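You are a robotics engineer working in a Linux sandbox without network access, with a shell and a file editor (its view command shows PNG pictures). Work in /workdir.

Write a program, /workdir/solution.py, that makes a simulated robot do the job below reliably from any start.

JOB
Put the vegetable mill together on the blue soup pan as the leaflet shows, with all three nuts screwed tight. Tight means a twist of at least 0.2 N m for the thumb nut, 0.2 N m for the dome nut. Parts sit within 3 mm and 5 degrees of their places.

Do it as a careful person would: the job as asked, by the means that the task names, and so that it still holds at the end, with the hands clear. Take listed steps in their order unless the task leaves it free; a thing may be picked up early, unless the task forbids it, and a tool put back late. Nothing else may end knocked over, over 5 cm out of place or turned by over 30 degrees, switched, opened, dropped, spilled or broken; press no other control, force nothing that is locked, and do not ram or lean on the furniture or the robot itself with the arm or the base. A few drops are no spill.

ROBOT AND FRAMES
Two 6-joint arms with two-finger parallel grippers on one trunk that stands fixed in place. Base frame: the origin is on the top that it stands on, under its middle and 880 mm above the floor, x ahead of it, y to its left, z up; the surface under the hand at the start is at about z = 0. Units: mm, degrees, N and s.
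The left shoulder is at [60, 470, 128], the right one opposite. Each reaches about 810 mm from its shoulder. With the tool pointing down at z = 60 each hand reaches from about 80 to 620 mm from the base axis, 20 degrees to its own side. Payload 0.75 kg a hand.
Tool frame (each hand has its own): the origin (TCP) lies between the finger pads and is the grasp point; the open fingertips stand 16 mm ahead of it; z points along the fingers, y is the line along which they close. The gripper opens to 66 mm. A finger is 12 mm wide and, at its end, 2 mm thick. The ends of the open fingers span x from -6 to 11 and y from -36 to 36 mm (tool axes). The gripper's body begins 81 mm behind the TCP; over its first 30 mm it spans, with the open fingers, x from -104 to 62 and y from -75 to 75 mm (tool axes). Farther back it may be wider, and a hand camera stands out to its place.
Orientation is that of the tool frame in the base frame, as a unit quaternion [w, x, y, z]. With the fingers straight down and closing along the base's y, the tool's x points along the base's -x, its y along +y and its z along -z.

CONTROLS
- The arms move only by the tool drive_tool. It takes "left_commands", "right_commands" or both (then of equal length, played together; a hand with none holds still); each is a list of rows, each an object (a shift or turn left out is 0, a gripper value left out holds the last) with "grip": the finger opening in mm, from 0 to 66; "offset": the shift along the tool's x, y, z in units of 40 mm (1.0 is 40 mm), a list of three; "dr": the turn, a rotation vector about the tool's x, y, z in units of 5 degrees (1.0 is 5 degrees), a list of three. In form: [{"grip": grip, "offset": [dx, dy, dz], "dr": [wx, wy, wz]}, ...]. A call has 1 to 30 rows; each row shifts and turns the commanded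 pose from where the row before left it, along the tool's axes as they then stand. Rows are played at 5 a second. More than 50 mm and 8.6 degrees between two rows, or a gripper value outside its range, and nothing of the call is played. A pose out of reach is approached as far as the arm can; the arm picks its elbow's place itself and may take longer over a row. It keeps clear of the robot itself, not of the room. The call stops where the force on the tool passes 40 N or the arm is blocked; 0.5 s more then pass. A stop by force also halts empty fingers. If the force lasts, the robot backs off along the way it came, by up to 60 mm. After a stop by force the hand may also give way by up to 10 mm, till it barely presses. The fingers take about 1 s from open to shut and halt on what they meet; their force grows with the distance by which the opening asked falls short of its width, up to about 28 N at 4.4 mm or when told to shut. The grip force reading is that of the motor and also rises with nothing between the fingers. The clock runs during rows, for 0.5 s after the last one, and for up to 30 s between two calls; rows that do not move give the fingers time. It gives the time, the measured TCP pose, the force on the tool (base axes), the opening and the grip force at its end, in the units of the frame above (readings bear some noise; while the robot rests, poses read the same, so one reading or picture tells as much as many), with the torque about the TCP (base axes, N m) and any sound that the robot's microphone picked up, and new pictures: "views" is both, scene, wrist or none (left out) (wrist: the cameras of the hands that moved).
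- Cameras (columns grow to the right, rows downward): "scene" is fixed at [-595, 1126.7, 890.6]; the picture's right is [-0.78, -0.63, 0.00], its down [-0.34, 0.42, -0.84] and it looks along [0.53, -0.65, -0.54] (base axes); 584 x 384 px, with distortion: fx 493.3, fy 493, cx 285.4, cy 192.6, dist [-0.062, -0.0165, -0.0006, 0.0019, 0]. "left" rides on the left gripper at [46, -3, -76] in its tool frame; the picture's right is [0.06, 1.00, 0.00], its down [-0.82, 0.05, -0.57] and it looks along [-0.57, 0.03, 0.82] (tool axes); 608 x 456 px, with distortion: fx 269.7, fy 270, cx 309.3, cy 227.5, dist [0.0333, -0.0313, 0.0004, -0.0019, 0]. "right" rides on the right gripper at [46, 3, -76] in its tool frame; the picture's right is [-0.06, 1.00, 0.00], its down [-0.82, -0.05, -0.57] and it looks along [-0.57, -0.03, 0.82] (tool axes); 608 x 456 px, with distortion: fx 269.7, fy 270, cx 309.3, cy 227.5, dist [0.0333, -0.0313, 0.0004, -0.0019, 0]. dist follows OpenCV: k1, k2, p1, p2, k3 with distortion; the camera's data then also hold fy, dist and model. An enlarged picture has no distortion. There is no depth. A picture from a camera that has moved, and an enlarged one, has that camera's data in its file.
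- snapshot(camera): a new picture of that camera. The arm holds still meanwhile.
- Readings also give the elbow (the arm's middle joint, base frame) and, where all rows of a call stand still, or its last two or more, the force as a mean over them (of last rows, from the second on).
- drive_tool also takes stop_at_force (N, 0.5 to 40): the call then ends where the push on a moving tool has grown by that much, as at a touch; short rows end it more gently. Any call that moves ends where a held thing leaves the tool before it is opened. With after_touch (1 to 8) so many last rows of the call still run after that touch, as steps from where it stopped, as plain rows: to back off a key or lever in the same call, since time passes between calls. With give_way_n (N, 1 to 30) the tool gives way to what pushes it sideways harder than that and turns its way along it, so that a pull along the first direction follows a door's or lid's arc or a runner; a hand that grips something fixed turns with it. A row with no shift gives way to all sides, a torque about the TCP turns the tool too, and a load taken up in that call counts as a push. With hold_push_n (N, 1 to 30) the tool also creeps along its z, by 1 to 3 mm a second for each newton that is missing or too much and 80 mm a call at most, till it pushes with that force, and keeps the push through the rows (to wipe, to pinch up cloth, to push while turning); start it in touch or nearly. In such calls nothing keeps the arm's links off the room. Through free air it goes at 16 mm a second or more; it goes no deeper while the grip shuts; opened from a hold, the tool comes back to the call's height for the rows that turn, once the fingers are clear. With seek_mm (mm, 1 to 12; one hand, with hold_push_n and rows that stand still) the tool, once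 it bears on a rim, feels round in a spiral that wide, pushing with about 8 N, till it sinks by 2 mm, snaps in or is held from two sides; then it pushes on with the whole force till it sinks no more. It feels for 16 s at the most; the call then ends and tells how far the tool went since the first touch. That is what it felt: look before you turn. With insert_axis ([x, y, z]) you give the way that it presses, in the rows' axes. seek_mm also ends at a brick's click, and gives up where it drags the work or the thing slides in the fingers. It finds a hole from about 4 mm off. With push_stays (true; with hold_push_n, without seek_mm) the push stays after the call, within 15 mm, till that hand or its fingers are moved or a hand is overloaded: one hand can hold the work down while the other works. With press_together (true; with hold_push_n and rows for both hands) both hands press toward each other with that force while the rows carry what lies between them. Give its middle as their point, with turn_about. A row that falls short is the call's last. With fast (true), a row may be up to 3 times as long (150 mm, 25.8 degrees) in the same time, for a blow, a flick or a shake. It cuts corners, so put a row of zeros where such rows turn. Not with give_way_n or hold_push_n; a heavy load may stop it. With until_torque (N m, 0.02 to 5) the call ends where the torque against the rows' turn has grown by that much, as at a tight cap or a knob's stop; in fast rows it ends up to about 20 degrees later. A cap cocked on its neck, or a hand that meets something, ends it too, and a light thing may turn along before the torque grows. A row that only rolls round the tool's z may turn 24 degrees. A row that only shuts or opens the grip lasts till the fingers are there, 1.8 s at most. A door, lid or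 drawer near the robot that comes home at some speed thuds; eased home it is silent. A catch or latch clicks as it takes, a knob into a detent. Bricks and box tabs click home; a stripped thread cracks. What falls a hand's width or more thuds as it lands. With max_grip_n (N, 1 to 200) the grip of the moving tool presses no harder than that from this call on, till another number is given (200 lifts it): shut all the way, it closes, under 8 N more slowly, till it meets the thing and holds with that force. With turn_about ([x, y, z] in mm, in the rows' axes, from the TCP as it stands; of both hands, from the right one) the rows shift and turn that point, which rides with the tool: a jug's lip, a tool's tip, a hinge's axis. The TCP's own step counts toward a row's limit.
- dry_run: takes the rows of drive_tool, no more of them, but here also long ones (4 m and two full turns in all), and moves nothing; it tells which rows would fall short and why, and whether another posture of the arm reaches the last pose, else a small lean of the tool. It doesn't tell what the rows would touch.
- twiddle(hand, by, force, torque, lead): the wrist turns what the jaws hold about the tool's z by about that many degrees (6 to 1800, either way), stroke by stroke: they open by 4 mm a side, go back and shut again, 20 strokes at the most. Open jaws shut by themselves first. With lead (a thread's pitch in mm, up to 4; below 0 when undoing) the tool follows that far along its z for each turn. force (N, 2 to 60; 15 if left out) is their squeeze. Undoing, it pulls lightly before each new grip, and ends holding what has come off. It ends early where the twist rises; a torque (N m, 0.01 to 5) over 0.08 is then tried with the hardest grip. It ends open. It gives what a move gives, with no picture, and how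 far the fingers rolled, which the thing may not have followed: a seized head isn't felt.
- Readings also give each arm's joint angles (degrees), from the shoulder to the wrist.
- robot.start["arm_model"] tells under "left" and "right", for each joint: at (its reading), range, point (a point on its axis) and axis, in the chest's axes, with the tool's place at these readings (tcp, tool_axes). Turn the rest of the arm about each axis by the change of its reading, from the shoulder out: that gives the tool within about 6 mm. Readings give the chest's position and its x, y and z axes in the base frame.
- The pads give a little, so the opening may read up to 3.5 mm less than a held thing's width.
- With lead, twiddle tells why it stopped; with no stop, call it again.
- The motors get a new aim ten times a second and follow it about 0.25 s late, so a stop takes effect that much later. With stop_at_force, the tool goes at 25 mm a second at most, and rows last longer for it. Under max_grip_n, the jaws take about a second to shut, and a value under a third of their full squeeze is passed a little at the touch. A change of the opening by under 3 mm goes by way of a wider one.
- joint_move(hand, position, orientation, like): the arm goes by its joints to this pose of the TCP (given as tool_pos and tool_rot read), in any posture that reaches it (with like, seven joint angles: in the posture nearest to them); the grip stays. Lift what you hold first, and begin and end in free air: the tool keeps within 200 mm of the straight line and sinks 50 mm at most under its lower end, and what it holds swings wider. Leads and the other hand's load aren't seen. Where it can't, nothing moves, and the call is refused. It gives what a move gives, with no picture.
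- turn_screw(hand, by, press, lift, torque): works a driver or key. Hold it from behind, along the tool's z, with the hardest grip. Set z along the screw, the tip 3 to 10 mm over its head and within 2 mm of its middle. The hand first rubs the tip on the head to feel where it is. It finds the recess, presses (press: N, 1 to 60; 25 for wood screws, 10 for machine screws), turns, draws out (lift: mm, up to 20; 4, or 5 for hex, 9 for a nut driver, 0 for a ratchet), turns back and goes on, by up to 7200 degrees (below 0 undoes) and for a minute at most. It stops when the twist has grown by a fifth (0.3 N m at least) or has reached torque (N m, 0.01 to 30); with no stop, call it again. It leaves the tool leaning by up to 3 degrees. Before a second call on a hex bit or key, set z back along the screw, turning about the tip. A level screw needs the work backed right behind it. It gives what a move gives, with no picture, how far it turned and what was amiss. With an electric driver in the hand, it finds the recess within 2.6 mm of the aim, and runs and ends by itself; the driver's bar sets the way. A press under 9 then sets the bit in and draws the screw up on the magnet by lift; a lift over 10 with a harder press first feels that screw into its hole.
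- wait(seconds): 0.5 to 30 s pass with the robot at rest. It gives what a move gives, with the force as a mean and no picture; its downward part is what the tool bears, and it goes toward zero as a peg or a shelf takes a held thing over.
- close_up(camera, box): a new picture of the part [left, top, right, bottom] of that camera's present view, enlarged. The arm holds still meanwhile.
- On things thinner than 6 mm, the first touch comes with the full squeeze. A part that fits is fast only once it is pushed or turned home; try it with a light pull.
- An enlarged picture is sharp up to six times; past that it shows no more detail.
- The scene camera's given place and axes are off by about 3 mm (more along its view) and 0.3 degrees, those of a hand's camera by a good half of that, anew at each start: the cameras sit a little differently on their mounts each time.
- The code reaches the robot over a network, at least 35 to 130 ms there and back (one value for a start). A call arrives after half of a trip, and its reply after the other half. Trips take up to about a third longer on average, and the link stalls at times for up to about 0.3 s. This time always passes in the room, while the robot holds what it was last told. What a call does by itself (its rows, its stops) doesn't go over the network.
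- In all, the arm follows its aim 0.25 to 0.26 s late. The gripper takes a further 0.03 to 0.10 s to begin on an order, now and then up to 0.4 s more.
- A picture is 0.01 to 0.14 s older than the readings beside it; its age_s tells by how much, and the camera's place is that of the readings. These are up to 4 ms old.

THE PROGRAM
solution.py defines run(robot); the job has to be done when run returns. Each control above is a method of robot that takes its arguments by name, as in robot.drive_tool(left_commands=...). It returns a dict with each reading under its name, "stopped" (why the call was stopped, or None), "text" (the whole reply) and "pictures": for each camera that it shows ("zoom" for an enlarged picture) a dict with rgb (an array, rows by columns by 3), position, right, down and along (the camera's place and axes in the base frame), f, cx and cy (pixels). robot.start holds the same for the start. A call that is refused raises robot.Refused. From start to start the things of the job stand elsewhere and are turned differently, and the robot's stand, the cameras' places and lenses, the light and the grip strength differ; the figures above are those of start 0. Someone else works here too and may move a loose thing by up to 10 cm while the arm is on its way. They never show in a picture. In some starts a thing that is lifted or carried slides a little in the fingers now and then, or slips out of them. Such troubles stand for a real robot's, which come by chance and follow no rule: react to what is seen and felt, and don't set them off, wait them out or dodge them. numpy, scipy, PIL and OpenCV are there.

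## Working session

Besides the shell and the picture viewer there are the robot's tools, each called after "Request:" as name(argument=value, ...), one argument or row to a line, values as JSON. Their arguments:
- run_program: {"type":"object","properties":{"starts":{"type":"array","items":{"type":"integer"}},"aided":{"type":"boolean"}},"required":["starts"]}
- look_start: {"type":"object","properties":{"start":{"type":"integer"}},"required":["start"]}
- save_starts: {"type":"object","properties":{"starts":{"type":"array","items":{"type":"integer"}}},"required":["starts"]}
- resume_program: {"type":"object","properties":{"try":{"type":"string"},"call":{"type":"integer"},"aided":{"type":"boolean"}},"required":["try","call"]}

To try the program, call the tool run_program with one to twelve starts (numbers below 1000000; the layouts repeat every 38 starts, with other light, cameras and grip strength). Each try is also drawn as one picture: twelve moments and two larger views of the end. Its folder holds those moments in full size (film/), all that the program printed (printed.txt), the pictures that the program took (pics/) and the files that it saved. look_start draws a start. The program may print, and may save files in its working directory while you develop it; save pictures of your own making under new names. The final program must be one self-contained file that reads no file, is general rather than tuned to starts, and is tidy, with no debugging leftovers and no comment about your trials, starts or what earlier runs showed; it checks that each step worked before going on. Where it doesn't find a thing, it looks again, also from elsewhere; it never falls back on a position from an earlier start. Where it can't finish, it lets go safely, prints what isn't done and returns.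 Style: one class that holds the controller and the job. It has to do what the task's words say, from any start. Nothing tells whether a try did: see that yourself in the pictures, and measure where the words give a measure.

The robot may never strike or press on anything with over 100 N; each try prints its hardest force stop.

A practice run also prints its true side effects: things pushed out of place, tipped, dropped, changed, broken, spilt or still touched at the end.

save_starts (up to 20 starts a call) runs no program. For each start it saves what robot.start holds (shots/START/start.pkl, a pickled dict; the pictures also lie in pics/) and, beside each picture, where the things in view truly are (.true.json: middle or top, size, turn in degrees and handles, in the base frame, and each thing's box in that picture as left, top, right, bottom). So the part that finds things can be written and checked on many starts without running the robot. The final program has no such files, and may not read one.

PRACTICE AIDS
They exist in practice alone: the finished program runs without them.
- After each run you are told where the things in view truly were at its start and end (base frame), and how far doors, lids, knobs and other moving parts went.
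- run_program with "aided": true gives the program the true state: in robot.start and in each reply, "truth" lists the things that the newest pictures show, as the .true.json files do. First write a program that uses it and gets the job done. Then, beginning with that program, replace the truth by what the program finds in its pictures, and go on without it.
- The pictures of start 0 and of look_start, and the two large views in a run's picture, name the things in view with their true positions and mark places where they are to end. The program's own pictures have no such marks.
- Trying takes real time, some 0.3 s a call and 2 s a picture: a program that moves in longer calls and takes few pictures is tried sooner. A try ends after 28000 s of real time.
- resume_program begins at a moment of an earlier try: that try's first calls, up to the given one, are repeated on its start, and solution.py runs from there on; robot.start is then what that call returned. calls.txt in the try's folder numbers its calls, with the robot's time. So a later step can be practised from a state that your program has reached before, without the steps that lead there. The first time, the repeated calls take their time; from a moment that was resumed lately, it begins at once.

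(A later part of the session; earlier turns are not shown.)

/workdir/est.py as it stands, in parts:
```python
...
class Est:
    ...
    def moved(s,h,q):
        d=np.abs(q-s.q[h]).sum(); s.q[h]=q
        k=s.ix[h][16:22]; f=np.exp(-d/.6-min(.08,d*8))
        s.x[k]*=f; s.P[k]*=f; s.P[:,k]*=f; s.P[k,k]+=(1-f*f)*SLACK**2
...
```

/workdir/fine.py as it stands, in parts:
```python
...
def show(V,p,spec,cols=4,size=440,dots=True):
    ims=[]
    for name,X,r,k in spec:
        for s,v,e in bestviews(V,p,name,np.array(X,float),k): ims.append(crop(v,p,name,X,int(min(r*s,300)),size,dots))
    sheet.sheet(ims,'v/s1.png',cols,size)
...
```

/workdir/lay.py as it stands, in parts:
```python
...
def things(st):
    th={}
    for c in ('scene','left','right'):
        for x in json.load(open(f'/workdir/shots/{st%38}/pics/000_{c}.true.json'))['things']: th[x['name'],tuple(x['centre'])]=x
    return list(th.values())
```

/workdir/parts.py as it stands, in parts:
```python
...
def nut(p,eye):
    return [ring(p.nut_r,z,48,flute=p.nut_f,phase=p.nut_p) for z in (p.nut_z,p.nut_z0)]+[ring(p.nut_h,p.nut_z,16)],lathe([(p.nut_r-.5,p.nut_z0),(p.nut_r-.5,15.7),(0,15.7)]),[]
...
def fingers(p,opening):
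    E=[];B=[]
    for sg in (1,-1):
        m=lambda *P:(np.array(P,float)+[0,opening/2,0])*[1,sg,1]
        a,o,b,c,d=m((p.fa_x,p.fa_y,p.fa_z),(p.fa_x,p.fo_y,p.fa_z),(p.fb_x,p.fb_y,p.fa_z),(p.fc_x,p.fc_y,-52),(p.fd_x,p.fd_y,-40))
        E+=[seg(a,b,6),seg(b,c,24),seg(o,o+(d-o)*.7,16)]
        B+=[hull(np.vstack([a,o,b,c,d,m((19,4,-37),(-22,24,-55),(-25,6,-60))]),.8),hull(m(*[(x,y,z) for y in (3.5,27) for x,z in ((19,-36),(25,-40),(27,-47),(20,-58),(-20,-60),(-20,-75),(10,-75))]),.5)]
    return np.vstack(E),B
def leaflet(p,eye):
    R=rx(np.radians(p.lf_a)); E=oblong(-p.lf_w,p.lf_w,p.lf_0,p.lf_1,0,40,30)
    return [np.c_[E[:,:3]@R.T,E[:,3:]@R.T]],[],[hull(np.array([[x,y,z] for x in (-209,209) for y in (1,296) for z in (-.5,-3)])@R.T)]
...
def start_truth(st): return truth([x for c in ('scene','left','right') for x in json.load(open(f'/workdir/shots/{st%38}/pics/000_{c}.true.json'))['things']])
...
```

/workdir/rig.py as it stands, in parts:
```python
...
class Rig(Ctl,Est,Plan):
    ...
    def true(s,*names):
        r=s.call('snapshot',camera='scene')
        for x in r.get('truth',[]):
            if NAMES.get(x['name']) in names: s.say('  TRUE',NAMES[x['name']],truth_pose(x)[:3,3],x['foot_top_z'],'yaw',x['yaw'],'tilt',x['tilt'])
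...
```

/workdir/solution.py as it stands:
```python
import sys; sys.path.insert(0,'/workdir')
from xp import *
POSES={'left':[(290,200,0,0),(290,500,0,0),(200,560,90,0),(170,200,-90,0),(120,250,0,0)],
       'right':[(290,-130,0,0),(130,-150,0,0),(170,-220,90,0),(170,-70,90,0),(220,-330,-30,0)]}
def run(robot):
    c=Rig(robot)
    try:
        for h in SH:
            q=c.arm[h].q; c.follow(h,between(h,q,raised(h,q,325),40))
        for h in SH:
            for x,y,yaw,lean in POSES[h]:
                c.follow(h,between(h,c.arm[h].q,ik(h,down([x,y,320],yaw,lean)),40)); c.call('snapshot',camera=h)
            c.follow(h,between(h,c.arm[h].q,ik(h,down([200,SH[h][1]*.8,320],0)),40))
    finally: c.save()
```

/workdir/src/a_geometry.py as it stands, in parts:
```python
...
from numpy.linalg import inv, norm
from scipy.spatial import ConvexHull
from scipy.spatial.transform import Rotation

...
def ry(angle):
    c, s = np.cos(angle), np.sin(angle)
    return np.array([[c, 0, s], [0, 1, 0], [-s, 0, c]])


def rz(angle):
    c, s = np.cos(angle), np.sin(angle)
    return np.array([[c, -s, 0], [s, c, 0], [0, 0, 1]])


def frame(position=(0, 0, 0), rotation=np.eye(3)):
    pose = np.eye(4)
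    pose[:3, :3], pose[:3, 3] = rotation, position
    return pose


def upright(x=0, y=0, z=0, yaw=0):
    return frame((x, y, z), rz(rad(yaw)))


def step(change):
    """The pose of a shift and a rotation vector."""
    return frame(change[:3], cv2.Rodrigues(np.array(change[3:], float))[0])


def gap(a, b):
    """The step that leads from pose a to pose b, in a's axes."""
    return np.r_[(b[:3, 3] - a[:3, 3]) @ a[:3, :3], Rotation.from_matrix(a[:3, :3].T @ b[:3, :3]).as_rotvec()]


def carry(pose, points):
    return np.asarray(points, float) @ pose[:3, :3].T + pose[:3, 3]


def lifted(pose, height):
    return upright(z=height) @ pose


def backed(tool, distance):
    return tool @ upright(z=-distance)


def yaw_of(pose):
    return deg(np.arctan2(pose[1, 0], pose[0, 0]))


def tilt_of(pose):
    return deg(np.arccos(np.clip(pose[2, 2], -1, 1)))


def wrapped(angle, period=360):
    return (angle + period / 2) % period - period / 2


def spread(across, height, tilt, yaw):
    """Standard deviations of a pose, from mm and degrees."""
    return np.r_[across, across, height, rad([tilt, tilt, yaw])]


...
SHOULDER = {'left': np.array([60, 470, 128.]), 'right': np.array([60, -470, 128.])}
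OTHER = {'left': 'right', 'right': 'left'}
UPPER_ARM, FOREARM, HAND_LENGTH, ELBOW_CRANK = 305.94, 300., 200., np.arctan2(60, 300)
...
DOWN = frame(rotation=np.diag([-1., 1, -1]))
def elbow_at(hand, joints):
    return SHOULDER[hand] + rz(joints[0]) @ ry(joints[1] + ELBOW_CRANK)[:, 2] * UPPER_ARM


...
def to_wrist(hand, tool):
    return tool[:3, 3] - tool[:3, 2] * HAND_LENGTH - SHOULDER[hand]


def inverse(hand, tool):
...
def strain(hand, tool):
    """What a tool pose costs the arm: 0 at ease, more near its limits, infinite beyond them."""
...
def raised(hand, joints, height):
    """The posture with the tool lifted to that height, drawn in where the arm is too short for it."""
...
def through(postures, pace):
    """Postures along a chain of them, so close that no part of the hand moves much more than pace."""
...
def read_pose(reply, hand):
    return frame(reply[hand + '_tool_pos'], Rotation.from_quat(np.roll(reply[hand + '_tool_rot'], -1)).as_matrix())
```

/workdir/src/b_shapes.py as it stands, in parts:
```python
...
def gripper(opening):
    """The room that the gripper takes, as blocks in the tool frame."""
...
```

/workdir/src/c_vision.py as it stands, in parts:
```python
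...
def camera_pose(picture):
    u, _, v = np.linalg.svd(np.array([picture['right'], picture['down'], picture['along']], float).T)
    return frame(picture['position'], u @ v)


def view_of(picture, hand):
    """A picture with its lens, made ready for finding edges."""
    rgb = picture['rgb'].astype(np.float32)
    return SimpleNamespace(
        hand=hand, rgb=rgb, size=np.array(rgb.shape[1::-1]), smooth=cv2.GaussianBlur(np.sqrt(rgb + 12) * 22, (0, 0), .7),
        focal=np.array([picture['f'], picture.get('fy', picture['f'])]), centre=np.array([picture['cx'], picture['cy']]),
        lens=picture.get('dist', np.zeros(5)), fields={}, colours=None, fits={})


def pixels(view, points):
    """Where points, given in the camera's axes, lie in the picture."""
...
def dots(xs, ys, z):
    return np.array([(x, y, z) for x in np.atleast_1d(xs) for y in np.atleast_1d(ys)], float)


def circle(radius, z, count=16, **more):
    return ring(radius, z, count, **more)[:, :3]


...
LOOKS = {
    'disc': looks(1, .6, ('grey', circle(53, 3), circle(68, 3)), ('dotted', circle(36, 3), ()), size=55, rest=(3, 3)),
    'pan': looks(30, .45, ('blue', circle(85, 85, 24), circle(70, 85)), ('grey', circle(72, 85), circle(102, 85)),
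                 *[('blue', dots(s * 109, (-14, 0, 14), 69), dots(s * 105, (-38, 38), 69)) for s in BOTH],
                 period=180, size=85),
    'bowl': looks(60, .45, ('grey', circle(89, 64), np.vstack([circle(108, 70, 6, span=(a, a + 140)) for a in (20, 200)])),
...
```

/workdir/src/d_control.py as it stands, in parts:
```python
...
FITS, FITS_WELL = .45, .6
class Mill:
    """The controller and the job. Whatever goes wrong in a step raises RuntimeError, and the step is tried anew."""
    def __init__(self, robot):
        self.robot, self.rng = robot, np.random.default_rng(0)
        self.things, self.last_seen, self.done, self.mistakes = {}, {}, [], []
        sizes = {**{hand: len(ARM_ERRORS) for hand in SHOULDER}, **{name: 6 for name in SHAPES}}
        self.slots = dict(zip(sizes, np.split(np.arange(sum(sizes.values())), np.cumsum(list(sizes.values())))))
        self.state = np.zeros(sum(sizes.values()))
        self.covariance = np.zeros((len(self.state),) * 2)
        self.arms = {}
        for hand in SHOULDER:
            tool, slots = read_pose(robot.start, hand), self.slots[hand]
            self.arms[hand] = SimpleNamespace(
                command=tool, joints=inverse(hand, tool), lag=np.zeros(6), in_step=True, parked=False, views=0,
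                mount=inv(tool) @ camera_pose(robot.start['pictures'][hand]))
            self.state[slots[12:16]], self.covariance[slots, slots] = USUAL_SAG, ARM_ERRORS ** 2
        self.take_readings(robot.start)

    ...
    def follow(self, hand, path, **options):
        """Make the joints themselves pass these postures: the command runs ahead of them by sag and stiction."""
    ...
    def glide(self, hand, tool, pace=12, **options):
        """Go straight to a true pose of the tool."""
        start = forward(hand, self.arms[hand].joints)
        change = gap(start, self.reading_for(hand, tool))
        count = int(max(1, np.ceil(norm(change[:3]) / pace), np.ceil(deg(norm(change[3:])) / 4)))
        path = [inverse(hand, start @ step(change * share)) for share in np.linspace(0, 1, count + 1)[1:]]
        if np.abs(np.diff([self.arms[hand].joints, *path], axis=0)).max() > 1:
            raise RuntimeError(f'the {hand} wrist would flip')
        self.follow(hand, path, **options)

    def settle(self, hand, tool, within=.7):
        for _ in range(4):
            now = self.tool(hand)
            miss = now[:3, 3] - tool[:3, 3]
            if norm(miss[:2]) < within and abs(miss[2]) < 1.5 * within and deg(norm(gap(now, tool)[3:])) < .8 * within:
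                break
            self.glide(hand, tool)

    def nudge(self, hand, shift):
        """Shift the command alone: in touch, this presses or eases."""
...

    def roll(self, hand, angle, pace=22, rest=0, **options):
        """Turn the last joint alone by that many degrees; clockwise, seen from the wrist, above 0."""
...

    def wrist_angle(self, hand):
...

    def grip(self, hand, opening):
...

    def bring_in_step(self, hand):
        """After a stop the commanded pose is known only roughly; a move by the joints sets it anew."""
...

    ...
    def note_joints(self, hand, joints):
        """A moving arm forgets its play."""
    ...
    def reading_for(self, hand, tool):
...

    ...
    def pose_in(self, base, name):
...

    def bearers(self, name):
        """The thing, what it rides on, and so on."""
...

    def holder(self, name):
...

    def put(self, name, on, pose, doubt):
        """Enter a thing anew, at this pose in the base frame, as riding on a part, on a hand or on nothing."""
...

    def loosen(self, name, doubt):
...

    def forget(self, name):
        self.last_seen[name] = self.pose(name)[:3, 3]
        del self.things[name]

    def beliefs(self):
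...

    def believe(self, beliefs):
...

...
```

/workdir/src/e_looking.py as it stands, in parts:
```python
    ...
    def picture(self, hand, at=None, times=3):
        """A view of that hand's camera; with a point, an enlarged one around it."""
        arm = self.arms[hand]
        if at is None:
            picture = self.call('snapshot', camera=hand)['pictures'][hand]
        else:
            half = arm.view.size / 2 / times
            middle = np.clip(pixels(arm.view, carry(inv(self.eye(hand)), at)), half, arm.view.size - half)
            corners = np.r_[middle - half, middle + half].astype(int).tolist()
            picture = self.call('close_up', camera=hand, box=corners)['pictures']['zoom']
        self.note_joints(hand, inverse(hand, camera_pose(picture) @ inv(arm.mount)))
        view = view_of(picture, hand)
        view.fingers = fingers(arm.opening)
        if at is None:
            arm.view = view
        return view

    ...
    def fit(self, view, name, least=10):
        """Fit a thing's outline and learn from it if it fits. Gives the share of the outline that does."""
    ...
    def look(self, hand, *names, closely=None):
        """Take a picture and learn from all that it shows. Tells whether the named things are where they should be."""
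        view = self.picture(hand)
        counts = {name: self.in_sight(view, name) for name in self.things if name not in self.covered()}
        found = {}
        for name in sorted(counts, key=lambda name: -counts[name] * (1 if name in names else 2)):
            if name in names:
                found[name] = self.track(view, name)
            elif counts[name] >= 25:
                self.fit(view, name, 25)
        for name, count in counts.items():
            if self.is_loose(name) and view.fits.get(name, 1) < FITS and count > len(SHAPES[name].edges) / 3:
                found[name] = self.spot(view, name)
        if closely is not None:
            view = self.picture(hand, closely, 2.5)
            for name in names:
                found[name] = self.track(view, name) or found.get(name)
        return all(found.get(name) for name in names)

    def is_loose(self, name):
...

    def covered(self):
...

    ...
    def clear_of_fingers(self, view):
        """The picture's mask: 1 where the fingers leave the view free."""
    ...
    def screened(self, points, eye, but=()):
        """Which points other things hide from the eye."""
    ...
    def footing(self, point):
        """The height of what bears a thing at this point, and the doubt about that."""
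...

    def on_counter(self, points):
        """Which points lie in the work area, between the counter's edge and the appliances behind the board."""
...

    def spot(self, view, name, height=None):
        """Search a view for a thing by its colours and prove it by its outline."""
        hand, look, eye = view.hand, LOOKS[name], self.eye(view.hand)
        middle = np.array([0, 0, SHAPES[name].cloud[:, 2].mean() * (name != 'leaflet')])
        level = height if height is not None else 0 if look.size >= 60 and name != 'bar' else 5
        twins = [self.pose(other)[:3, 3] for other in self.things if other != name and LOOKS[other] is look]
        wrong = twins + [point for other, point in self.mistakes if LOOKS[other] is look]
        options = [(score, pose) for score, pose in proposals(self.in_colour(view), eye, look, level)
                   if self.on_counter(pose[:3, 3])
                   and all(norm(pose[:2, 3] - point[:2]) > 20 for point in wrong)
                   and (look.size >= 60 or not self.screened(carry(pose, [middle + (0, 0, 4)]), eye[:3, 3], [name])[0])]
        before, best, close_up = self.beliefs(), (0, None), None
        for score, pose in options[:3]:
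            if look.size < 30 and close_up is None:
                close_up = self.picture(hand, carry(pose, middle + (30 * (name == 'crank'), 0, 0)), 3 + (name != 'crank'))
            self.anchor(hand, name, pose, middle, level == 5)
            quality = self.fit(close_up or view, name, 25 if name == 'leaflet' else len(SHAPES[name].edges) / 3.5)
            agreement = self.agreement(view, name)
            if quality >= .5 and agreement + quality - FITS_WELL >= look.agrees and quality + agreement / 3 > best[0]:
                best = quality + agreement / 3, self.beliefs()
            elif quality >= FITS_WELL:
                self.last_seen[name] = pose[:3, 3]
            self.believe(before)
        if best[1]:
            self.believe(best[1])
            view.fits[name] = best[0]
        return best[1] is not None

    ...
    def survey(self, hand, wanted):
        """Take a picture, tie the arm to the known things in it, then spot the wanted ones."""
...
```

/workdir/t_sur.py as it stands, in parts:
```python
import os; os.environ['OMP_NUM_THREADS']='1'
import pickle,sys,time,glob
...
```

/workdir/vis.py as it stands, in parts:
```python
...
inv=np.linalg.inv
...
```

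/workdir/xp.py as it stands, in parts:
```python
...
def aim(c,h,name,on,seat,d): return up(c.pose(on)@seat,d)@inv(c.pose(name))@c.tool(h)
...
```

```bash
cd /workdir; cat > src/c2_parts.py <<'E'
# ---------------------------------------------------------------- the leaflet's steps, grasps and surroundings

def pinches(height, x=0, yaws=range(0, 360, 15)):
    """Grasps with the fingertips at this point of a part, from above or leaning, each with its cost."""
    return [(abs(lean) / 20, frame((x, 0, height + abs(lean) / 9), rz(rad(yaw)) @ ry(rad(lean))) @ backed(DOWN, 9))
            for yaw in yaws for lean in (0, 15, -15, 30, -30)]


def on_wall(radius, z, slope, costs):
    """Grasps of a round wall of that slope; costs tells where around it."""
    return [(cost, upright(yaw=angle) @ frame((radius, 0, z), ry(rad(slope)) @ rz(side * np.pi / 2)) @ DOWN)
            for angle, cost in costs.items() for side in BOTH]


def plumb(hand, point, roll):
    """The tool pointing down at a point, with its last joint at that angle."""
    return upright(*point, deg(np.arctan2(*(point - SHOULDER[hand])[1::-1])) - roll) @ DOWN


def straddle(axle, yaw, skew):
    """The tool reaching in from the side, with a finger on either side of the crank's knob."""
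    level = np.array([[0, 0, 1], [0, -1, 0], [1, 0, 0]])
    return upright(*axle, yaw) @ frame((KNOB, 0, 114), rz(rad(180 + skew)) @ ry(rad(12)) @ level)


def part(on, height, grasps, width, opening, entry, period=15, rest=0, places=(0,), play=(3, 5, 5)):
    """A step of the leaflet. The part's seats lie on another part, at that height and every period degrees round.
    It begins to engage at entry above them and slides down to rest; play (mm, tilt, yaw) is how far off it may sit."""
    return SimpleNamespace(on=on, seats=[upright(x, 0, height, yaw) for x in places for yaw in range(0, 360, period)],
                           grasps=grasps, width=width, opening=opening, entry=entry, rest=rest,
                           play=(*play[:2], max(play[2], 8 * (period == 15))))


BOWL_SIDES = {-65: 0, -115: 0, -45: 2, -135: 2, 90: 4, 70: 5, 110: 5, 45: 7, 135: 7}
PARTS = {
    'bowl': part('pan', 73, on_wall(86.4, 52.8, 30.4, BOWL_SIDES), 2.5, 30, 14, period=180, play=(4, 3, 4)),
    'disc': part('bowl', 3, pinches(12), 21, 40, 10, play=(3, 3, 0)),
    'paddle': part('disc', 5, pinches(61), 10, 36, 14),
    'spring': part('paddle', 25, pinches(28), 18, 40, 75, play=(4, 8, 0)),
    'bar': part('bowl', 74, pinches(8.5, yaws=(0, 180)), 25, 46, 34, period=180),
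    **{name: part('bowl', 82, pinches(12.5), 25, 44, 12, rest=7, places=(STUD, -STUD), play=(3, 12, 0)) for name in NUTS},
    'crank': part('paddle', 77.5, pinches(10, 17, (0, 180)), 20, 42, 23, period=360, play=(3, 11, 15)),
    'dome': part('paddle', 88.5, pinches(12.5), 25, 44, 12, rest=7, play=(3, 12, 0)),
}
BESIDE_HUB = pinches(8.5, 50, (0, 180)) + pinches(8.5, -50, (0, 180))
STROKE = 160

# Things to keep clear of: the robot's own mast and arm bases and, from the board's middle, the room that is left
# to the appliances behind it and at the counter's end.
ROBOT = np.vstack([circle(48, z) for z in (10, 35, 60)] + [circle(30, z, 10) for z in (85, 110)]
                  + [circle(20, z, 8, x=-.33 * (z - 85)) for z in range(130, 560, 25)]
                  + [circle(100, z, 24) + (*shoulder[:2], 0) for shoulder in SHOULDER.values() for z in (10, 60)])
APPLIANCES = np.vstack([dots(185, range(-500, 800, 25), z) for z in (20, 50, 80, 110)]
                       + [dots((215, 255), range(-20, 190, 20), z) for z in (140, 170, 200, 225)]
                       + [dots(range(-20, 140, 25), 835, z) for z in range(60, 340, 30)])
ALL_WAYS = np.array([way / norm(way) for way in np.array(list(np.ndindex(3, 3, 3))) - 1. if way.any()])


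def within_reach(hand, tool):
    wrist = to_wrist(hand, tool)
    return frame(wrist * (min(1, 599 / norm(wrist)) - 1)) @ tool


def clearance(hand, tool, blocks, cloud, keen=1):
    """The room between an arm and a cloud of points. Room at the fingers counts keen times."""
    near = carry(inv(tool), cloud[norm(cloud - tool[:3, 3], axis=1) < 330])
    rooms = [(near @ block[:, :3].T - block[:, 3]).max(1).min(initial=99) * (keen if i < 2 else 1)
             for i, block in enumerate(blocks)]
    elbow, high = elbow_at(hand, inverse(hand, tool)), cloud[cloud[:, 2] > 100]
    for end, radius in ((backed(tool, HAND_LENGTH)[:3, 3], 36), (SHOULDER[hand], 45)):
        along = np.clip((high - elbow) @ (end - elbow) / norm(end - elbow) ** 2, 0, 1)
        rooms.append(norm(high - elbow - np.outer(along, end - elbow), axis=1).min() - radius)
    return min(rooms)


def cheapest(options):
    return min(options, key=lambda option: option[0])


E
cat > src/f_planning.py <<'E'
    # ------------------------------------------------------------ keeping clear

    def load(self, hand):
        return next((name for name, thing in self.things.items() if thing.on == hand), None)

    def cloud(self, name):
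        return carry(self.pose(name), SHAPES[name].cloud)

    def obstacles(self, *but):
        """Points on everything that stands on the counter."""
        clouds = [ROBOT] + [self.cloud(name) for name in self.things if name not in but and not self.holder(name)]
        return np.vstack(clouds + ([APPLIANCES + self.pose('board')[:3, 3]] if 'board' in self.things else []))

    def arm_cloud(self, hand):
        tool, load = self.tool(hand), self.load(hand)
        chain = [backed(tool, 110)[:3, 3], backed(tool, HAND_LENGTH)[:3, 3], elbow_at(hand, self.arms[hand].joints)]
        links = [np.linspace(a, b, 10)[:, None] + 35 * ALL_WAYS for a, b in zip(chain, chain[1:])]
        body = [dots((-25, 25), range(-75, 76, 25), -95), dots(range(-104, 65, 21), (-14, 14), -85),
                *(dots(0, (-40, 40), z) for z in range(-70, 20, 20))]
        return np.vstack([*np.vstack(links), carry(tool, np.vstack(body)), *([self.cloud(load)] if load else [])])

    def route(self, hand, goal):
        """Postures that lead to a true pose of the tool, over the things in the way by as little as is safe."""
        arm, load = self.arms[hand], self.load(hand)
        cloud, blocks = np.vstack([self.obstacles(), self.arm_cloud(OTHER[hand])]), gripper(arm.opening)
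        lowest = dots(0, (-35, 35), 16)
        if load:
            lowest = np.vstack([lowest, carry(self.pose_in(hand, load), SHAPES[load].cloud)])
            ways = ALL_WAYS @ self.pose_in(hand, load)[:3, :3].T
            blocks.append(np.c_[ways, (lowest[2:] @ ways.T).max(0)])

        def room(joints):
            tool = self.tool(hand, joints)
            return min(clearance(hand, tool, blocks, cloud), carry(tool, lowest)[:, 2].min() - 20), tool[:3, 3]

        def spare(joints):
            free, place = room(joints)
            return free - min(25 + 5 * self.setbacks, *(least - 3 + .2 * norm(place - end) for least, end in ends))

        start, finish = arm.joints, inverse(hand, within_reach(hand, self.reading_for(hand, goal)))
        ends, best = [room(start), room(finish)], (-15, None)
        for height in (0, *np.arange(min(end[2] for _, end in ends) + 25, 430, 25)):
            first, last = raised(hand, start, height), raised(hand, finish, height)
            for middle in ([], [raised(hand, (first + last) / 2, height + 90)]):
                postures, worst = [start, first, *middle, last, finish], 0
                for joints in through(postures, 20)[::-1]:
                    if (worst := min(worst, spare(joints))) <= best[0]:
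                        break
                if worst == 0:
                    return postures
                best = max(best, (worst, postures), key=lambda option: option[0])
        if best[1] is None:
            raise RuntimeError(f'the {hand} hand has no free way')
        return best[1]

    def travel(self, hand, goal):
        if not self.arms[OTHER[hand]].parked:
            self.park(OTHER[hand])
        self.withdraw(hand)
        self.follow(hand, through(self.route(hand, goal), 30 if self.load(hand) else 40))

    def park(self, hand):
        self.withdraw(hand)
        self.follow(hand, through(self.route(hand, frame(SHOULDER[hand] * (3, .85, 2.55)) @ DOWN), 40))
        self.arms[hand].parked = True

    def withdraw(self, hand):
        """Leave the work the way the hand came in: upward with a part, else backward with open fingers."""
        arm = self.arms[hand]
        if arm.way_out and self.load(hand):
            self.glide(hand, lifted(self.tool(hand), arm.way_out), 8)
        elif arm.way_out:
            self.grip(hand, arm.wide)
            self.glide(hand, backed(self.tool(hand), arm.way_out))
        arm.way_out = 0
        self.bring_in_step(hand)

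    # ------------------------------------------------------------ searching

    def viewpoint(self, hands, points, weights):
        """The hand and pose from which most of these points can be seen, and how well each."""
        options, cloud = [], self.obstacles()
        safe = 'leaflet' in self.things and all(arm.views >= 3 for arm in self.arms.values())
        for hand in hands:
            arm = self.arms[hand]
            free = np.pad(self.clear_of_fingers(arm.view)[1:-1, 1:-1] > .5, 1).astype(np.uint8)
            free = np.minimum(cv2.distanceTransform(free, cv2.DIST_L2, 3) / 35, 1)
            for x, y, z, yaw, lean in self.rng.uniform((90, -380, 230 if safe else 320, -180, -10),
                                                       (420, 490, 320, 180, 20), (900, 5)):
                tool = frame((x, y, z), rz(rad(yaw)) @ ry(rad(lean))) @ DOWN
                if strain(hand, tool) < 1:
                    local = carry(inv(tool @ arm.mount), points)
                    columns, rows = pixels(arm.view, local).astype(int).clip(0, arm.view.size - 1).T
                    seen = free[rows, columns] * (local[:, 2] > 20) * np.clip(2.2 - norm(local, axis=1) / 300, 0, 1)
                    effort = 1 + .04 * np.abs(inverse(hand, tool) - arm.joints).sum() + .2 * arm.parked
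                    options.append((weights @ seen / effort, effort, hand, tool, seen))
        best = (0, None)
        for most, effort, hand, tool, seen in sorted(options, key=lambda option: -option[0])[:150]:
            if most > best[0] and clearance(hand, tool, gripper(66), cloud) > 35:
                seen = seen * ~self.screened(points, (tool @ self.arms[hand].mount)[:3, 3])
                best = max(best, (weights @ seen / effort, (hand, tool, seen)), key=lambda option: option[0])
        if best[1] is None:
            raise RuntimeError('there is no place to look from')
        return best[1]

    def view_more(self, points, weights, hands=SHOULDER):
        """Go where most is to be seen. Gives the hand, and lowers the weights of what it sees."""
        hand, tool, seen = self.viewpoint([hand for hand in hands if not self.load(hand)], points, weights)
        self.withdraw(hand)
        self.grip(hand, 66)
        self.travel(hand, tool)
        weights *= 1 - .8 * seen
        return hand

    def find(self, *names, views=14):
        """Look from one place after another until these things are found and both arms know their errors."""
        points = dots(range(-30, 520, 25), range(-460, 800, 25), 22)
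        unseen, hinted = np.ones(len(points)), {}
        for _ in range(views):
            wanted = [name for name in names if name not in self.things]
            novices = [hand for hand, arm in self.arms.items() if arm.views < 3]
            if not wanted and not novices:
                return
            hints = {name: self.last_seen[name] for name in wanted if name in self.last_seen}
            hints.update({name: self.pose(name)[:3, 3] for name in self.things if novices and not wanted})
            for name, place in hints.items():
                if name not in hinted or norm(place - hinted[name]) > 30:
                    hinted[name] = place
                    unseen += 6 * np.exp(-(norm(points[:, :2] - place[:2], axis=1) / 90) ** 2)
            unseen *= self.on_counter(points)
            hand = self.view_more(points, unseen, novices if novices and len(wanted) < 3 else SHOULDER)
            self.survey(hand, LOOKS)

    def need(self, *names):
        self.find(*names)
        for name in names:
            if name not in self.things:
                raise RuntimeError(f'the {name} was not found')

    # ------------------------------------------------------------ choosing hands and grasps

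    def effort(self, hand, tools, blocks=(), cloud=None):
        """What it costs a hand to pass these true poses of the tool; infinite where it cannot."""
        if any(norm(to_wrist(hand, tool)) > 625 for tool in tools):
            return np.inf
        error = inv(self.tool(hand, inverse(hand, tools[0]))) @ tools[0]
        cost = max(strain(hand, tool @ error) for tool in tools) + (inverse(hand, tools[0])[5] / 4) ** 2
        if cost < np.inf and blocks:
            room = min(clearance(hand, tool, blocks, cloud, keen=3) for tool in tools)
            return np.inf if room < 3 else cost + (max(0, 22 - room) / 6) ** 2
        return cost

    def best_way(self, name, seats, grasps, opening, entry, hands=SHOULDER):
        """The cheapest way to bring a thing to one of these poses, as (cost, hand, grasp, pose)."""
        best, cloud, blocks, costs = (np.inf, None, None, None), self.obstacles(name), gripper(opening), {}

        def cost(hand, tool, height):
            key = hand, height, (tool.round(2) + 0.).tobytes()
            if key not in costs:
                costs[key] = self.effort(hand, [tool, lifted(tool, height), backed(tool, 22)], blocks, cloud)
            return costs[key]

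        if self.holder(name):
            starts = [(0, self.holder(name), self.pose_in(name, self.holder(name)))]
        else:
            starts = [(bias + self.setbacks * self.rng.random() + cost(hand, self.pose(name) @ grasp, 18), hand, grasp)
                      for hand in hands for bias, grasp in grasps]
        for price, hand, grasp in sorted(starts, key=lambda start: start[0]):
            for bias, seat in seats:
                if price + bias < best[0]:
                    best = cheapest([best, (price + bias + cost(hand, seat @ grasp, entry + 8), hand, grasp, seat)])
        return best

    def turner(self, nut):
        """The cost and the hand for turning a nut that stands at this point."""
        return cheapest([(self.effort(hand, [plumb(hand, nut + (0, 0, z), 0) for z in (22, 34)]), hand)
                         for hand in SHOULDER])

    def knob_hold(self, axle, yaws, cloud):
        """The best way for the second hand to hold the crank at one of these yaws, as (cost, hand, yaw, skew)."""
        hand, blocks = OTHER[self.turner(axle + (0, 0, 95))[1]], gripper(50)
        tools = {(yaw, skew): straddle(axle, yaw, skew) for yaw in yaws for skew in (0, 12, -12, 24, -24)}
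        return cheapest([((skew / 15) ** 2 + self.effort(hand, [tool, backed(tool, 50)], blocks, cloud), hand, yaw, skew)
                         for (yaw, skew), tool in tools.items()])

    def ease_of(self, bowl):
        """What it would cost to turn the nuts and hold the crank with the bowl in this pose, and to have its
        handle over the other parts."""
        cost = sum(self.turner(carry(bowl, point))[0] for point in ((STUD, 0, 89), (-STUD, 0, 89), (0, 0, 103)))
        if cost < np.inf:
            cloud = np.vstack([self.obstacles(*PARTS), carry(bowl, SHAPES['bowl'].cloud)])
            cost += self.knob_hold(carry(bowl, (0, 0, 8)), range(0, 360, 15), cloud)[0]
        ways = [norm((self.pose(name)[:3, 3] - carry(bowl, (0, -170, 0)))[:2]) for name in PARTS if name in self.things]
        return cost + sum(max(0, 130 - way) / 30 for way in ways[1:])

    def seats(self, name):
        """The poses in which a part may be put on the mill, each with what it costs later on."""
        seats = [self.pose(PARTS[name].on) @ seat for seat in PARTS[name].seats]
        if name == 'bowl':
            return [(min(self.ease_of(seat), 50), seat) for seat in seats]
        if name == 'paddle':
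            yaw = self.knob_hold(seats[0][:3, 3], range(0, 360, 10), self.obstacles('paddle'))[2]
            return [(min(2, abs(wrapped(yaw_of(seat) - yaw)) / 10), seat) for seat in seats]
        taken = [self.pose(nut)[:3, 3] for nut in NUTS if name in NUTS and nut in self.done]
        return [(0, seat) for seat in seats if all(norm(seat[:3, 3] - place) > STUD for place in taken)]

    def room_at(self, name, poses):
        """How far a thing would be from all others in each of these poses."""
        tree = KDTree(self.obstacles(name))
        return [tree.query(carry(pose, SHAPES[name].cloud))[0].min() for pose in poses]

    def free_places(self, name, hands=SHOULDER):
        """Poses in which a part can stand on the counter, each with what it costs one of these hands to fetch it."""
        places = [point for point in dots(range(60, 300, 30), range(-240, 700, 30), 0) if self.footing(point) == (0, 0)]
        tree = KDTree(self.obstacles(name)[:, :2])
        costs = [(max(0, 130 - tree.query(point[:2])[0]) / 25 + norm(point - self.pose(name)[:3, 3]) / 300
                  + min(self.effort(hand, [plumb(hand, point + (0, 0, 90), 0)]) for hand in hands), point)
                 for point in places if tree.query(point[:2])[0] > 40]
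        options = [(cost, upright(*point, yaw)) for cost, point in sorted(costs, key=lambda entry: entry[0])[:16]
                   for yaw in range(0, 360, 30)]
        return [option for option, room in zip(options, self.room_at(name, [pose for _, pose in options])) if room > 20]

E
cat > src/g_job.py <<'E'
    # ------------------------------------------------------------ handling

    def expect(self, hand, *names, closely=None):
        """Look, and give up the step if one of these things is not where it should be."""
        for name in self.look(hand, *names, closely=closely):
            if self.is_loose(name):
                self.forget(name)
            raise RuntimeError(f'the {name} is not where it was')

    def reach(self, hand, name, aim, opening):
        """Bring the open fingers to the pose that aim tells, looking at the thing on the way."""
        arm, planned = self.arms[hand], aim()
        self.withdraw(hand)
        self.grip(hand, opening)
        self.travel(hand, backed(planned, 50))
        for back in (22, 7, 0):
            self.expect(hand, name)
            change = gap(planned, aim())
            if norm(change[:3]) > 15 or deg(norm(change[3:])) > 12:
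                raise RuntimeError(f'the {name} has moved')
            if not back:
                self.fit(arm.view, hand)
            arm.way_out, arm.wide = 45 - back, opening
            self.glide(hand, backed(aim(), back))
        self.settle(hand, aim())

    def close_on(self, hand, name, width):
        self.grip(hand, 0)
        if not self.has(hand, width):
            raise RuntimeError(f'the fingers missed the {name}')

    def has(self, hand, width):
        return max(width / 3, width - 4) < self.arms[hand].opening < width + 4

    def pick(self, hand, name, grasp):
        part, lever = PARTS[name], norm(grasp[:3, 3])
        self.reach(hand, name, lambda: self.pose(name) @ grasp, part.opening)
        self.close_on(hand, name, part.width)
        self.put(name, hand, self.pose(name), spread(1 + lever / 40, 1 + lever / 40, 2, 2))
        self.withdraw(hand)
        self.expect(hand, name)

    def sink(self, hand, goal):
        """Lower the tool to a pose and a little beyond, until something bears it; then ease off."""
        tool, short = self.tool(hand), 0
        while (drop := min(2.5, tool[2, 3] - short - goal[2, 3] + 2)) > .5 and short < 3.2:
            miss = goal[:2, 3] - tool[:2, 3]
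            miss *= norm(miss) > .6
            self.glide(hand, frame(tool[:3, 3] + (*(.5 * miss), -drop), goal[:3, :3]))
            before, tool = tool, self.tool(hand)
            short = .85 * short + drop - (before[2, 3] - tool[2, 3])
            goal = frame((*(-.25 * miss), 0)) @ goal
        if short > 1:
            self.nudge(hand, (0, 0, short))

    def place(self, name, base, seat, entry, rest=0):
        """Lower a held part onto its seat, given in the frame of its base, and let go of it there."""
        hand = self.holder(name)
        arm, names = self.arms[hand], [name, base] if base else [name]
        aside = frame((*self.rng.normal(size=2) * min(1, .3 * self.setbacks), 0))

        def above(height):
            return aside @ lifted(self.pose(base) @ seat, height) @ self.pose_in(name, hand)

        self.travel(hand, above(entry + 28))
        for height in (8, 2):
            self.loosen(name, spread(.3, .3, .5, .5))
            self.expect(hand, *names, closely=self.pose(name)[:3, 3] if base and height == 2 and name != 'bowl' else None)
            self.settle(hand, above(entry + height), 1.5 if height == 8 or not base else .6)
        self.sink(hand, above(rest))
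        arm.way_out = max(20, above(entry + 20)[2, 3] - self.tool(hand)[2, 3])
        if base:
            self.touched(name, base)
            self.expect(hand, name)
            if not self.seated(name):
                raise RuntimeError(f'the {name} does not go home')
        self.grip(hand, arm.wide)
        self.put(name, base, self.pose(name), spread(1.5, 1.5, 2, 2))
        self.touched(base)
        arm.way_out = 45
        self.withdraw(hand)
        self.expect(hand, name)

    def touched(self, *names):
        """Things that were touched may have shifted a little, and so may all that bears them."""
        doubts = {'pan': (.15, 0, 0, .1), 'bowl': (.7, .1, .1, .5), 'disc': (.3, .1, .1, 0), 'paddle': (.3, .3, .7, 2)}
        for name in {each for name in names for each in self.bearers(name)} - set(SHOULDER):
            self.loosen(name, spread(*doubts.get(name, (.5, .7, 1, 1))))

    def off_seat(self, name):
        """The nearest seat of a part, and the step from there to where it is."""
        part = PARTS[name]
        misses = [(seat, gap(seat, self.pose_in(part.on, name))) for seat in part.seats]
        return min(misses, key=lambda entry: norm(entry[1][:2]) + abs(deg(entry[1][5])))

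    def seated(self, name):
        part, miss = PARTS[name], self.off_seat(name)[1]
        offs = norm(miss[:2]), deg(norm(miss[3:5])), abs(deg(miss[5]))
        return -3 < miss[2] < part.rest + 2.5 and all(off < most for off, most in zip(offs, part.play))

    def slide(self, name, goal, by, grasps, width, opening):
        """Shift a thing, gripped by this part of it, to a pose on what bears it, without lifting it."""
        base = self.things[name].on
        _, hand, grasp, _ = self.best_way(by, [(0, self.pose(base) @ goal @ self.pose_in(name, by))], grasps, opening, 10)
        if hand is None:
            raise RuntimeError(f'no hand can shift the {name}')
        self.reach(hand, by, lambda: self.pose(by) @ grasp, opening)
        self.close_on(hand, by, width)
        for _ in range(4):
            self.loosen(name, spread(1.5, .3, .3, 1.5))
            self.expect(hand, name)
            before, move = self.tool(hand), level(self.pose(base) @ goal) @ inv(level(self.pose(name)))
            miss = gap(goal, self.pose_in(base, name))
            if norm(miss[:2]) < .7 and abs(deg(miss[5])) < .7 or base is None and norm(miss[:2]) < 4:
                break
            self.glide(hand, move @ before, 4)
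            self.moved(name, level(self.tool(hand) @ inv(before) @ self.pose(name)) @ inv(level(self.pose(name))))
        self.touched(name)
        self.withdraw(hand)
        self.expect(hand, name)

    # ------------------------------------------------------------ nuts and crank

    def round_nut(self, hand, name):
        """The pose of the tool at the start of a stroke."""
        return plumb(hand, carry(self.pose(name), (0, 0, 21.5)), -STROKE)

    def turned(self, name, angle, doubt, lead=0):
        """Note that a part was turned clockwise by about that angle."""
        pose = self.pose(name)
        self.moved(name, pose @ upright(z=-lead * angle / 360, yaw=-angle) @ inv(pose))
        self.loosen(name, spread(.3, .5, .5, doubt))

    def screw(self, hand, name):
        """Run a nut down, stroke by stroke, until it takes a good deal more twist than it has to."""
        arm, idle = self.arms[hand], [.06]
        self.reach(hand, name, lambda: self.round_nut(hand, name), 38)
        for _ in range(14):
            self.close_on(hand, name, PARTS[name].width)
            start, tight = deg(arm.joints[5]), False
            if self.roll(hand, STROKE - self.wrist_angle(hand), 11.5, until_torque=.12):
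                tight = self.tighten(hand, np.median(idle) + .3)
            else:
                idle.append(arm.twist)
            self.grip(hand, 38)
            self.turned(name, deg(arm.joints[5]) - start, 10, lead=not tight)
            self.touched(PARTS[name].on)
            if not tight:
                self.roll(hand, -STROKE - self.wrist_angle(hand))
            self.expect(hand, name, 'bowl')
            if not self.seated(name):
                self.done.remove(name)
                raise RuntimeError(f'the {name} has left its thread')
            if tight and self.off_seat(name)[1][2] < 2.5:
                return self.withdraw(hand)
            if tight or norm(self.off_seat('bowl')[1][:2]) > 5:
                break
            self.settle(hand, self.round_nut(hand, name), 1)
        raise RuntimeError(f'the {name} does not go down')

    def tighten(self, hand, twist):
        """Turn on in small steps until the twist stands this high; then let the wrist ease back."""
        arm, reached = self.arms[hand], 0
        while reached < 2 and self.wrist_angle(hand) < STROKE + 4:
            self.roll(hand, 2 if reached else 4, rest=2)
            reached = reached + 1 if arm.twist > twist else 0
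        for _ in range(8):
            if arm.twist > .15:
                self.roll(hand, -3)
        return reached == 2

    def find_turn(self, hand, angles):
        """See by which of these angles the paddle and its crank have turned."""
        view, before, best = self.picture(hand), self.beliefs(), (2 * FITS, None)
        for angle in angles:
            self.turned('paddle', angle, 8)
            best = max(best, (self.fit(view, 'crank', 25) + self.fit(view, 'paddle'), self.beliefs()),
                       key=lambda option: option[0])
            self.believe(before)
        if best[1] is None:
            raise RuntimeError('the crank is not to be seen')
        self.believe(best[1])

    def spin(self, yaw, within):
        """Turn the crank to this yaw by its dome nut: clockwise, so that the nut only gets tighter."""
        for _ in range(12):
            angle = (yaw_of(self.pose('crank')) - yaw + within) % 360 - within
            if angle < within:
                return
            hand, angle = self.turner(self.pose('dome')[:3, 3])[1], min(angle, 2 * STROKE)
            self.reach(hand, 'dome', lambda: self.round_nut(hand, 'dome'), 38)
            self.close_on(hand, 'dome', PARTS['dome'].width)
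            self.roll(hand, angle, 8, until_torque=.25)
            self.touched('dome')
            self.withdraw(hand)
            self.find_turn(hand, np.arange(angle, -15, -15))
        raise RuntimeError('the crank does not turn')

    def hold_crank(self):
        """Set the second hand's fingers on either side of the knob, so that the paddle cannot turn with the nut."""
        def options(yaws):
            return self.knob_hold(self.pose('paddle')[:3, 3], yaws, self.obstacles('crank'))

        least, _, yaw, _ = options(range(0, 360, 10))
        if options([yaw_of(self.pose('crank'))])[0] > least + 3:
            self.spin(yaw, 6)
        cost, hand, _, skew = options([yaw_of(self.pose('crank'))])
        if cost == np.inf:
            raise RuntimeError('no hand reaches the knob')
        self.reach(hand, 'crank', lambda: straddle(self.pose('paddle')[:3, 3], yaw_of(self.pose('crank')), skew), 56)
        self.grip(hand, 27)
        self.arms[hand].parked = True

    # ------------------------------------------------------------ the steps of the job

    def get_bearings(self):
        for hand, arm in self.arms.items():
            self.follow(hand, through([arm.joints, raised(hand, arm.joints, 325)], 40))
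        self.find(*LOOKS)
        self.need('board', 'pan', 'bowl')

    def bring_pan_near(self):
        """Draw the empty pan a little way if the hands could not do all the work where it stands."""
        self.need('pan')
        pan = self.pose('pan')
        self.pan_home = pan[:3, 3] if self.pan_home is None else self.pan_home
        goals = [pan] + [frame(self.pan_home + rz(rad(way))[:, 0] * distance, pan[:3, :3])
                         for distance in (15, 30, 42) for way in range(0, 360, 20)]
        _, goal = cheapest([(min(self.ease_of(goal @ seat) for seat in PARTS['bowl'].seats)
                             + (goal is not pan) * 4 + norm(goal[:3, 3] - pan[:3, 3]) / 20, goal)
                            for goal, room in zip(goals, self.room_at('pan', goals)) if room > 7 or goal is pan])
        if goal is not pan:
            way = np.arctan2(*gap(pan, goal)[1::-1])
            sides = {angle: 3 * abs(np.sin(rad(angle) - way)) - np.cos(rad(angle) - way) + 1
                     for angle in range(0, 360, 10) if abs(wrapped(angle, 180)) >= 30}
            self.slide('pan', goal, 'pan', on_wall(85, 80, 0, sides), 4.5, 34)

    def install(self, name):
        """Bring a part to its seat; where one hand cannot, by way of a free place on the counter."""
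        part = PARTS[name]
        for _ in range(8):
            self.need(name, part.on)
            if self.seated(name) and not self.holder(name):
                self.put(name, part.on, self.pose(name), spread(1, 1, 1, 1)) if self.things[name].on is None else None
                self.done += [name] * (name not in self.done)
                return
            seats = self.seats(name)
            least = min(bias for bias, _ in seats)
            cost, hand, grasp, seat = self.best_way(name, seats, part.grasps, part.opening, part.entry + part.rest)
            direct = cost - least < (12 if name != 'paddle' and not self.holder(name) else 60)
            if not direct:
                placer = self.turner(cheapest([(self.turner(seat[:3, 3])[0], seat) for _, seat in seats])[1][:3, 3])[1]
                detour = self.best_way(name, self.free_places(name, [placer]), part.grasps, part.opening, 10)
                direct = cost - least < detour[0] + 6
                cost, hand, grasp, seat = (cost, hand, grasp, seat) if direct else detour
            if hand is None:
                raise RuntimeError(f'no hand can move the {name}')
            if not self.holder(name):
                self.pick(hand, name, grasp)
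            if direct:
                self.place(name, part.on, inv(self.pose(part.on)) @ seat, part.entry, part.rest)
            else:
                self.place(name, None, seat, 6)
        raise RuntimeError(f'the {name} does not stay on its seat')

    def fasten(self, name):
        self.install(name)
        if norm(self.off_seat('bowl')[1][:2]) > 4:
            self.centre_bowl()
        if name == 'dome':
            self.hold_crank()
        self.screw(self.turner(self.pose(name)[:3, 3])[1], name)
        self.free_hands()

    def align_crank(self):
        self.spin(yaw_of(self.pose('bowl')), 3)

    def centre_bowl(self):
        """See from the sides how the bowl sits on the pan, and shift it by its bar until it sits true."""
        for _ in range(5):
            points = carry(self.pose('pan'), np.r_[circle(86, 6, 40), circle(88, 45, 40), circle(115, 69, 4, span=(-8, 8)),
                                                   circle(115, 69, 4, span=(172, 188))])
            weights = np.ones(len(points))
            for _ in range(3):
                self.look(self.view_more(points, weights), 'bowl', 'pan', closely=carry(self.pose('pan'), (0, 0, 85)))
            seat, miss = self.off_seat('bowl')
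            if norm(miss[:2]) < 1.4 and abs(deg(miss[5])) < 2:
                return
            self.slide('bowl', seat, 'bar', BESIDE_HUB, PARTS['bar'].width, PARTS['bar'].opening)
        raise RuntimeError('the bowl does not sit true on the pan')

    def free_hands(self):
        """Draw both hands out of the work; a part that has left the fingers has to be found anew."""
        for hand, arm in sorted(self.arms.items(), key=lambda entry: entry[1].parked):
            load = self.load(hand)
            if load and not self.has(hand, PARTS[load].width):
                self.forget(load)
            self.withdraw(hand)

    def attempt(self, action, *arguments):
        for self.setbacks in range(8):
            try:
                self.free_hands()
                return action(*arguments)
            except RuntimeError as trouble:
                print(f'Setback: {trouble}.')
        raise RuntimeError('too many setbacks')

    def steps(self):
        return [('look round', self.get_bearings), ('bring the pan within reach', self.bring_pan_near),
                *[(f'put the {name} in place', self.install, name) for name in ('bowl', 'disc', 'paddle', 'spring', 'bar')],
                *[(f'screw thumb {name} tight', self.fasten, name) for name in NUTS],
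                ('put the crank in place', self.install, 'crank'), ('screw the dome nut tight', self.fasten, 'dome'),
                ('turn the crank along the bar', self.align_crank), ('centre the bowl', self.centre_bowl)]

    def leave(self):
        """Put down whatever is still held, and take both hands away."""
        for hand in SHOULDER:
            if name := self.load(hand):
                seat = self.best_way(name, self.free_places(name, [hand]), (), PARTS[name].opening, 10)[3]
                if seat is not None:
                    self.place(name, None, seat, 6)
        for hand in sorted(SHOULDER, key=lambda hand: self.arms[hand].parked):
            self.park(hand)

    def work(self):
        steps = self.steps()
        try:
            while steps:
                self.attempt(*steps[0][1:])
                steps.pop(0)
        except RuntimeError:
            print('Not done: ' + '; '.join(step[0] for step in steps) + '.')
        try:
            self.attempt(self.leave)
        except RuntimeError:
            print('Not done: take the hands away.')


def run(robot):
    Mill(robot).work()
E
python3 - <<'E'
s=open('src/a_geometry.py').read()
s=s.replace("from scipy.spatial import ConvexHull\n","from scipy.spatial import ConvexHull, KDTree\n")
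s=s.replace('''def tilt_of(pose):
    return deg(np.arccos(np.clip(pose[2, 2], -1, 1)))
''','''def level(pose):
    """The pose as seen from above: on the counter and without its tilt."""
    return upright(*pose[:2, 3], 0, yaw_of(pose))
''')
open('src/a_geometry.py','w').write(s)
s=open('src/c2_parts.py').read()
s=s.replace("level = np.array([[0, 0, 1]","forward_on = np.array([[0, 0, 1]").replace("@ level)","@ forward_on)")
open('src/c2_parts.py','w').write(s)
s=open('src/d_control.py').read()
s=s.replace("self.things, self.last_seen, self.done, self.mistakes = {}, {}, [], []","self.things, self.last_seen, self.done, self.setbacks, self.pan_home = {}, {}, [], 0, None")
s=s.replace('''in_step=True, parked=False, views=0,
                mount=inv(tool) @ camera_pose(robot.start['pictures'][hand]))''','''in_step=True, parked=False, way_out=0,
                wide=66, views=0, view=view_of(picture, hand, 66), mount=inv(tool) @ camera_pose(picture))''')
s=s.replace("tool, slots = read_pose(robot.start, hand), self.slots[hand]\n","tool, slots, picture = read_pose(robot.start, hand), self.slots[hand], robot.start['pictures'][hand]\n")
s=s.replace("change = gap(start, self.reading_for(hand, tool))","change = gap(start, within_reach(hand, self.reading_for(hand, tool)))")
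s=s.replace('''    def forget(self, name):''','''    def moved(self, name, change):
        """Note that a thing was moved by this change, given in the base frame."""
        thing = self.things[name]
        base = self.pose(thing.on)
        self.things[name] = SimpleNamespace(on=thing.on, pose=inv(base) @ change @ base @ thing.pose)

    def forget(self, name):''')
open('src/d_control.py','w').write(s)
s=open('src/c_vision.py').read()
s=s.replace("def view_of(picture, hand):","def view_of(picture, hand, opening):").replace("fields={}, colours=None, fits={})","fingers=fingers(opening), fields={}, colours=None, fits={})")
open('src/c_vision.py','w').write(s)
s=open('src/e_looking.py').read()
s=s.replace("        view = view_of(picture, hand)\n        view.fingers = fingers(arm.opening)\n","        view = view_of(picture, hand, arm.opening)\n")
s=s.replace('''        wrong = twins + [point for other, point in self.mistakes if LOOKS[other] is look]\n''','').replace("for point in wrong)","for point in twins)")
s=s.replace("        level = height if","        floor = height if").replace("eye, look, level)","eye, look, floor)").replace("middle, level == 5)","middle, floor == 5)")
s=s.replace("Tells whether the named things are where they should be.","Gives those of the named things that it does not show.")
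s=s.replace("        return all(found.get(name) for name in names)","        return [name for name in names if not found.get(name)]")
s=s.replace("self.picture(hand, closely, 2.5)","self.picture(hand, closely, 2.2)")
s=s.replace("if name not in self.covered()}","if name in names or name not in self.covered()}")
open('src/e_looking.py','w').write(s+'\n')
E
cat > build.py <<'E'
import sys
ORDER=('a_geometry','b_shapes','c_vision','c2_parts','d_control','e_looking','f_planning','g_job')
def source():
    out=''
    for f in ORDER:
        t=open(f'/workdir/src/{f}.py').read().rstrip('\n')
        out+=t+('\n\n' if f in('d_control','e_looking','f_planning') else '\n\n\n')
    return out.rstrip('\n')+'\n'
if __name__=='__main__':
    s=source(); open('/workdir/core.py','w').write(s)
    if len(sys.argv)>1 and sys.argv[1]=='final': open('/workdir/solution.py','w').write(s)
    else: open('/workdir/solution.py','w').write(s+'\n\nOPT=dict('+','.join(sys.argv[1:])+')\n'+open('/workdir/harness.py').read())
E
cat > t_plan.py <<'E'
import os; os.environ['OMP_NUM_THREADS']='1'
import pickle,sys,time,build
from parts import start_truth
exec(build.source())
class R: pass
class P(Mill):
    def pick(s,hand,name,grasp):
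        s.go(hand,backed(s.pose(name)@grasp,50)); s.arms[hand].joints=inverse(hand,within_reach(hand,lifted(s.pose(name)@grasp,45))); s.note_joints(hand,s.arms[hand].joints)
        s.arms[hand].opening=PARTS[name].width; s.things[name]=SimpleNamespace(on=hand,pose=inv(grasp)); s.log.append(f'{name[:2]}{name[-1] if name in NUTS else ""}:{hand[0]}{deg(np.arccos(-grasp[2,2])):.0f}/{s.c:.0f}')
    def best_way(s,name,seats,*a,**k):
        b=Mill.best_way(s,name,seats,*a,**k); s.c=b[0]-min([x for x,_ in seats],default=0); return b
    def go(s,hand,T):
        o=OTHER[hand]; s.note_joints(o,inverse(o,frame(SHOULDER[o]*(3,.85,2.55))@DOWN))
        p=s.route(hand,T); s.note_joints(hand,p[-1])
    def place(s,name,base,seat,entry,rest=0):
        h=s.holder(name); T=s.pose(base)@seat@s.pose_in(name,h); s.go(h,lifted(T,entry+28)); s.things[name]=SimpleNamespace(on=base,pose=seat); s.note_joints(h,inverse(h,within_reach(h,backed(T,45)))); s.arms[h].opening=44
        if not base: s.log.append('STAGE(%d,%d)'%tuple(seat[:2,3]))
    def slide(s,name,goal,by,grasps,width,opening):
        b=s.best_way(by,[(0,goal)],grasps,opening,10); s.log.append('DRAG(%d,%d)/%.0f'%(*(goal-s.pose('pan'))[:2,3],b[0])); s.things['pan'].pose=goal
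    def need(s,*n): pass
for st in map(int,sys.argv[1:]):
    r=R(); r.start=pickle.load(open(f'shots/{st}/start.pkl','rb')); m=P(r); m.log=[]; t=time.time()
    T=start_truth(st)
    for n,O in T.items(): m.put(n.replace('nut','nut '),None,O,spread(1,1,1,1))
    if 'board' not in T: print(st,'no board'); continue
    try:
        m.bring_pan_near()
        for n in PARTS:
            if n in m.things: m.install(n)
            if n=='bowl': m.log.append('ease %.1f'%m.ease_of(m.pose('bowl')))
        c=m.knob_hold(m.pose('paddle')[:3,3],[yaw_of(m.pose('crank'))],m.obstacles('crank'))[0]
        c,h,y,k=m.knob_hold(m.pose('paddle')[:3,3],range(0,360,10),m.obstacles('crank')); m.log.append('hold %.1f'%c); m.go(h,backed(straddle(m.pose('paddle')[:3,3],y,k),50))
        m.log.append('slide %.0f'%m.best_way('bar',[(0,m.pose('bar'))],BESIDE_HUB,46,10)[0])
    except RuntimeError as e: m.log.append('FAIL '+str(e))
    print(st,'%.0fs'%(time.time()-t),' '.join(m.log),flush=True)
E
python3 t_plan.py 0 12
```

```text
0 18s bo:l30/0 ease 0.1 di:l0/0 pa:l15/1 sp:r30/2 STAGE(120,180) sp:l0/0 ba:l30/5 nu1:r15/2 STAGE(120,120) nu1:l0/0 nu2:l30/4 cr:l15/3 do:l30/2 hold 0.1 slide 0
12 15s DRAG(-15,25)/0 bo:l30/0 ease 0.9 di:l15/3 pa:l30/4 sp:r30/2 STAGE(120,180) sp:l0/0 ba:r0/0 STAGE(150,60) ba:l0/0 nu1:l15/1 nu2:l15/1 cr:r30/3 STAGE(90,180) cr:l0/1 do:r15/1 STAGE(120,120) do:l0/0 hold 0.0 slide 0
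```

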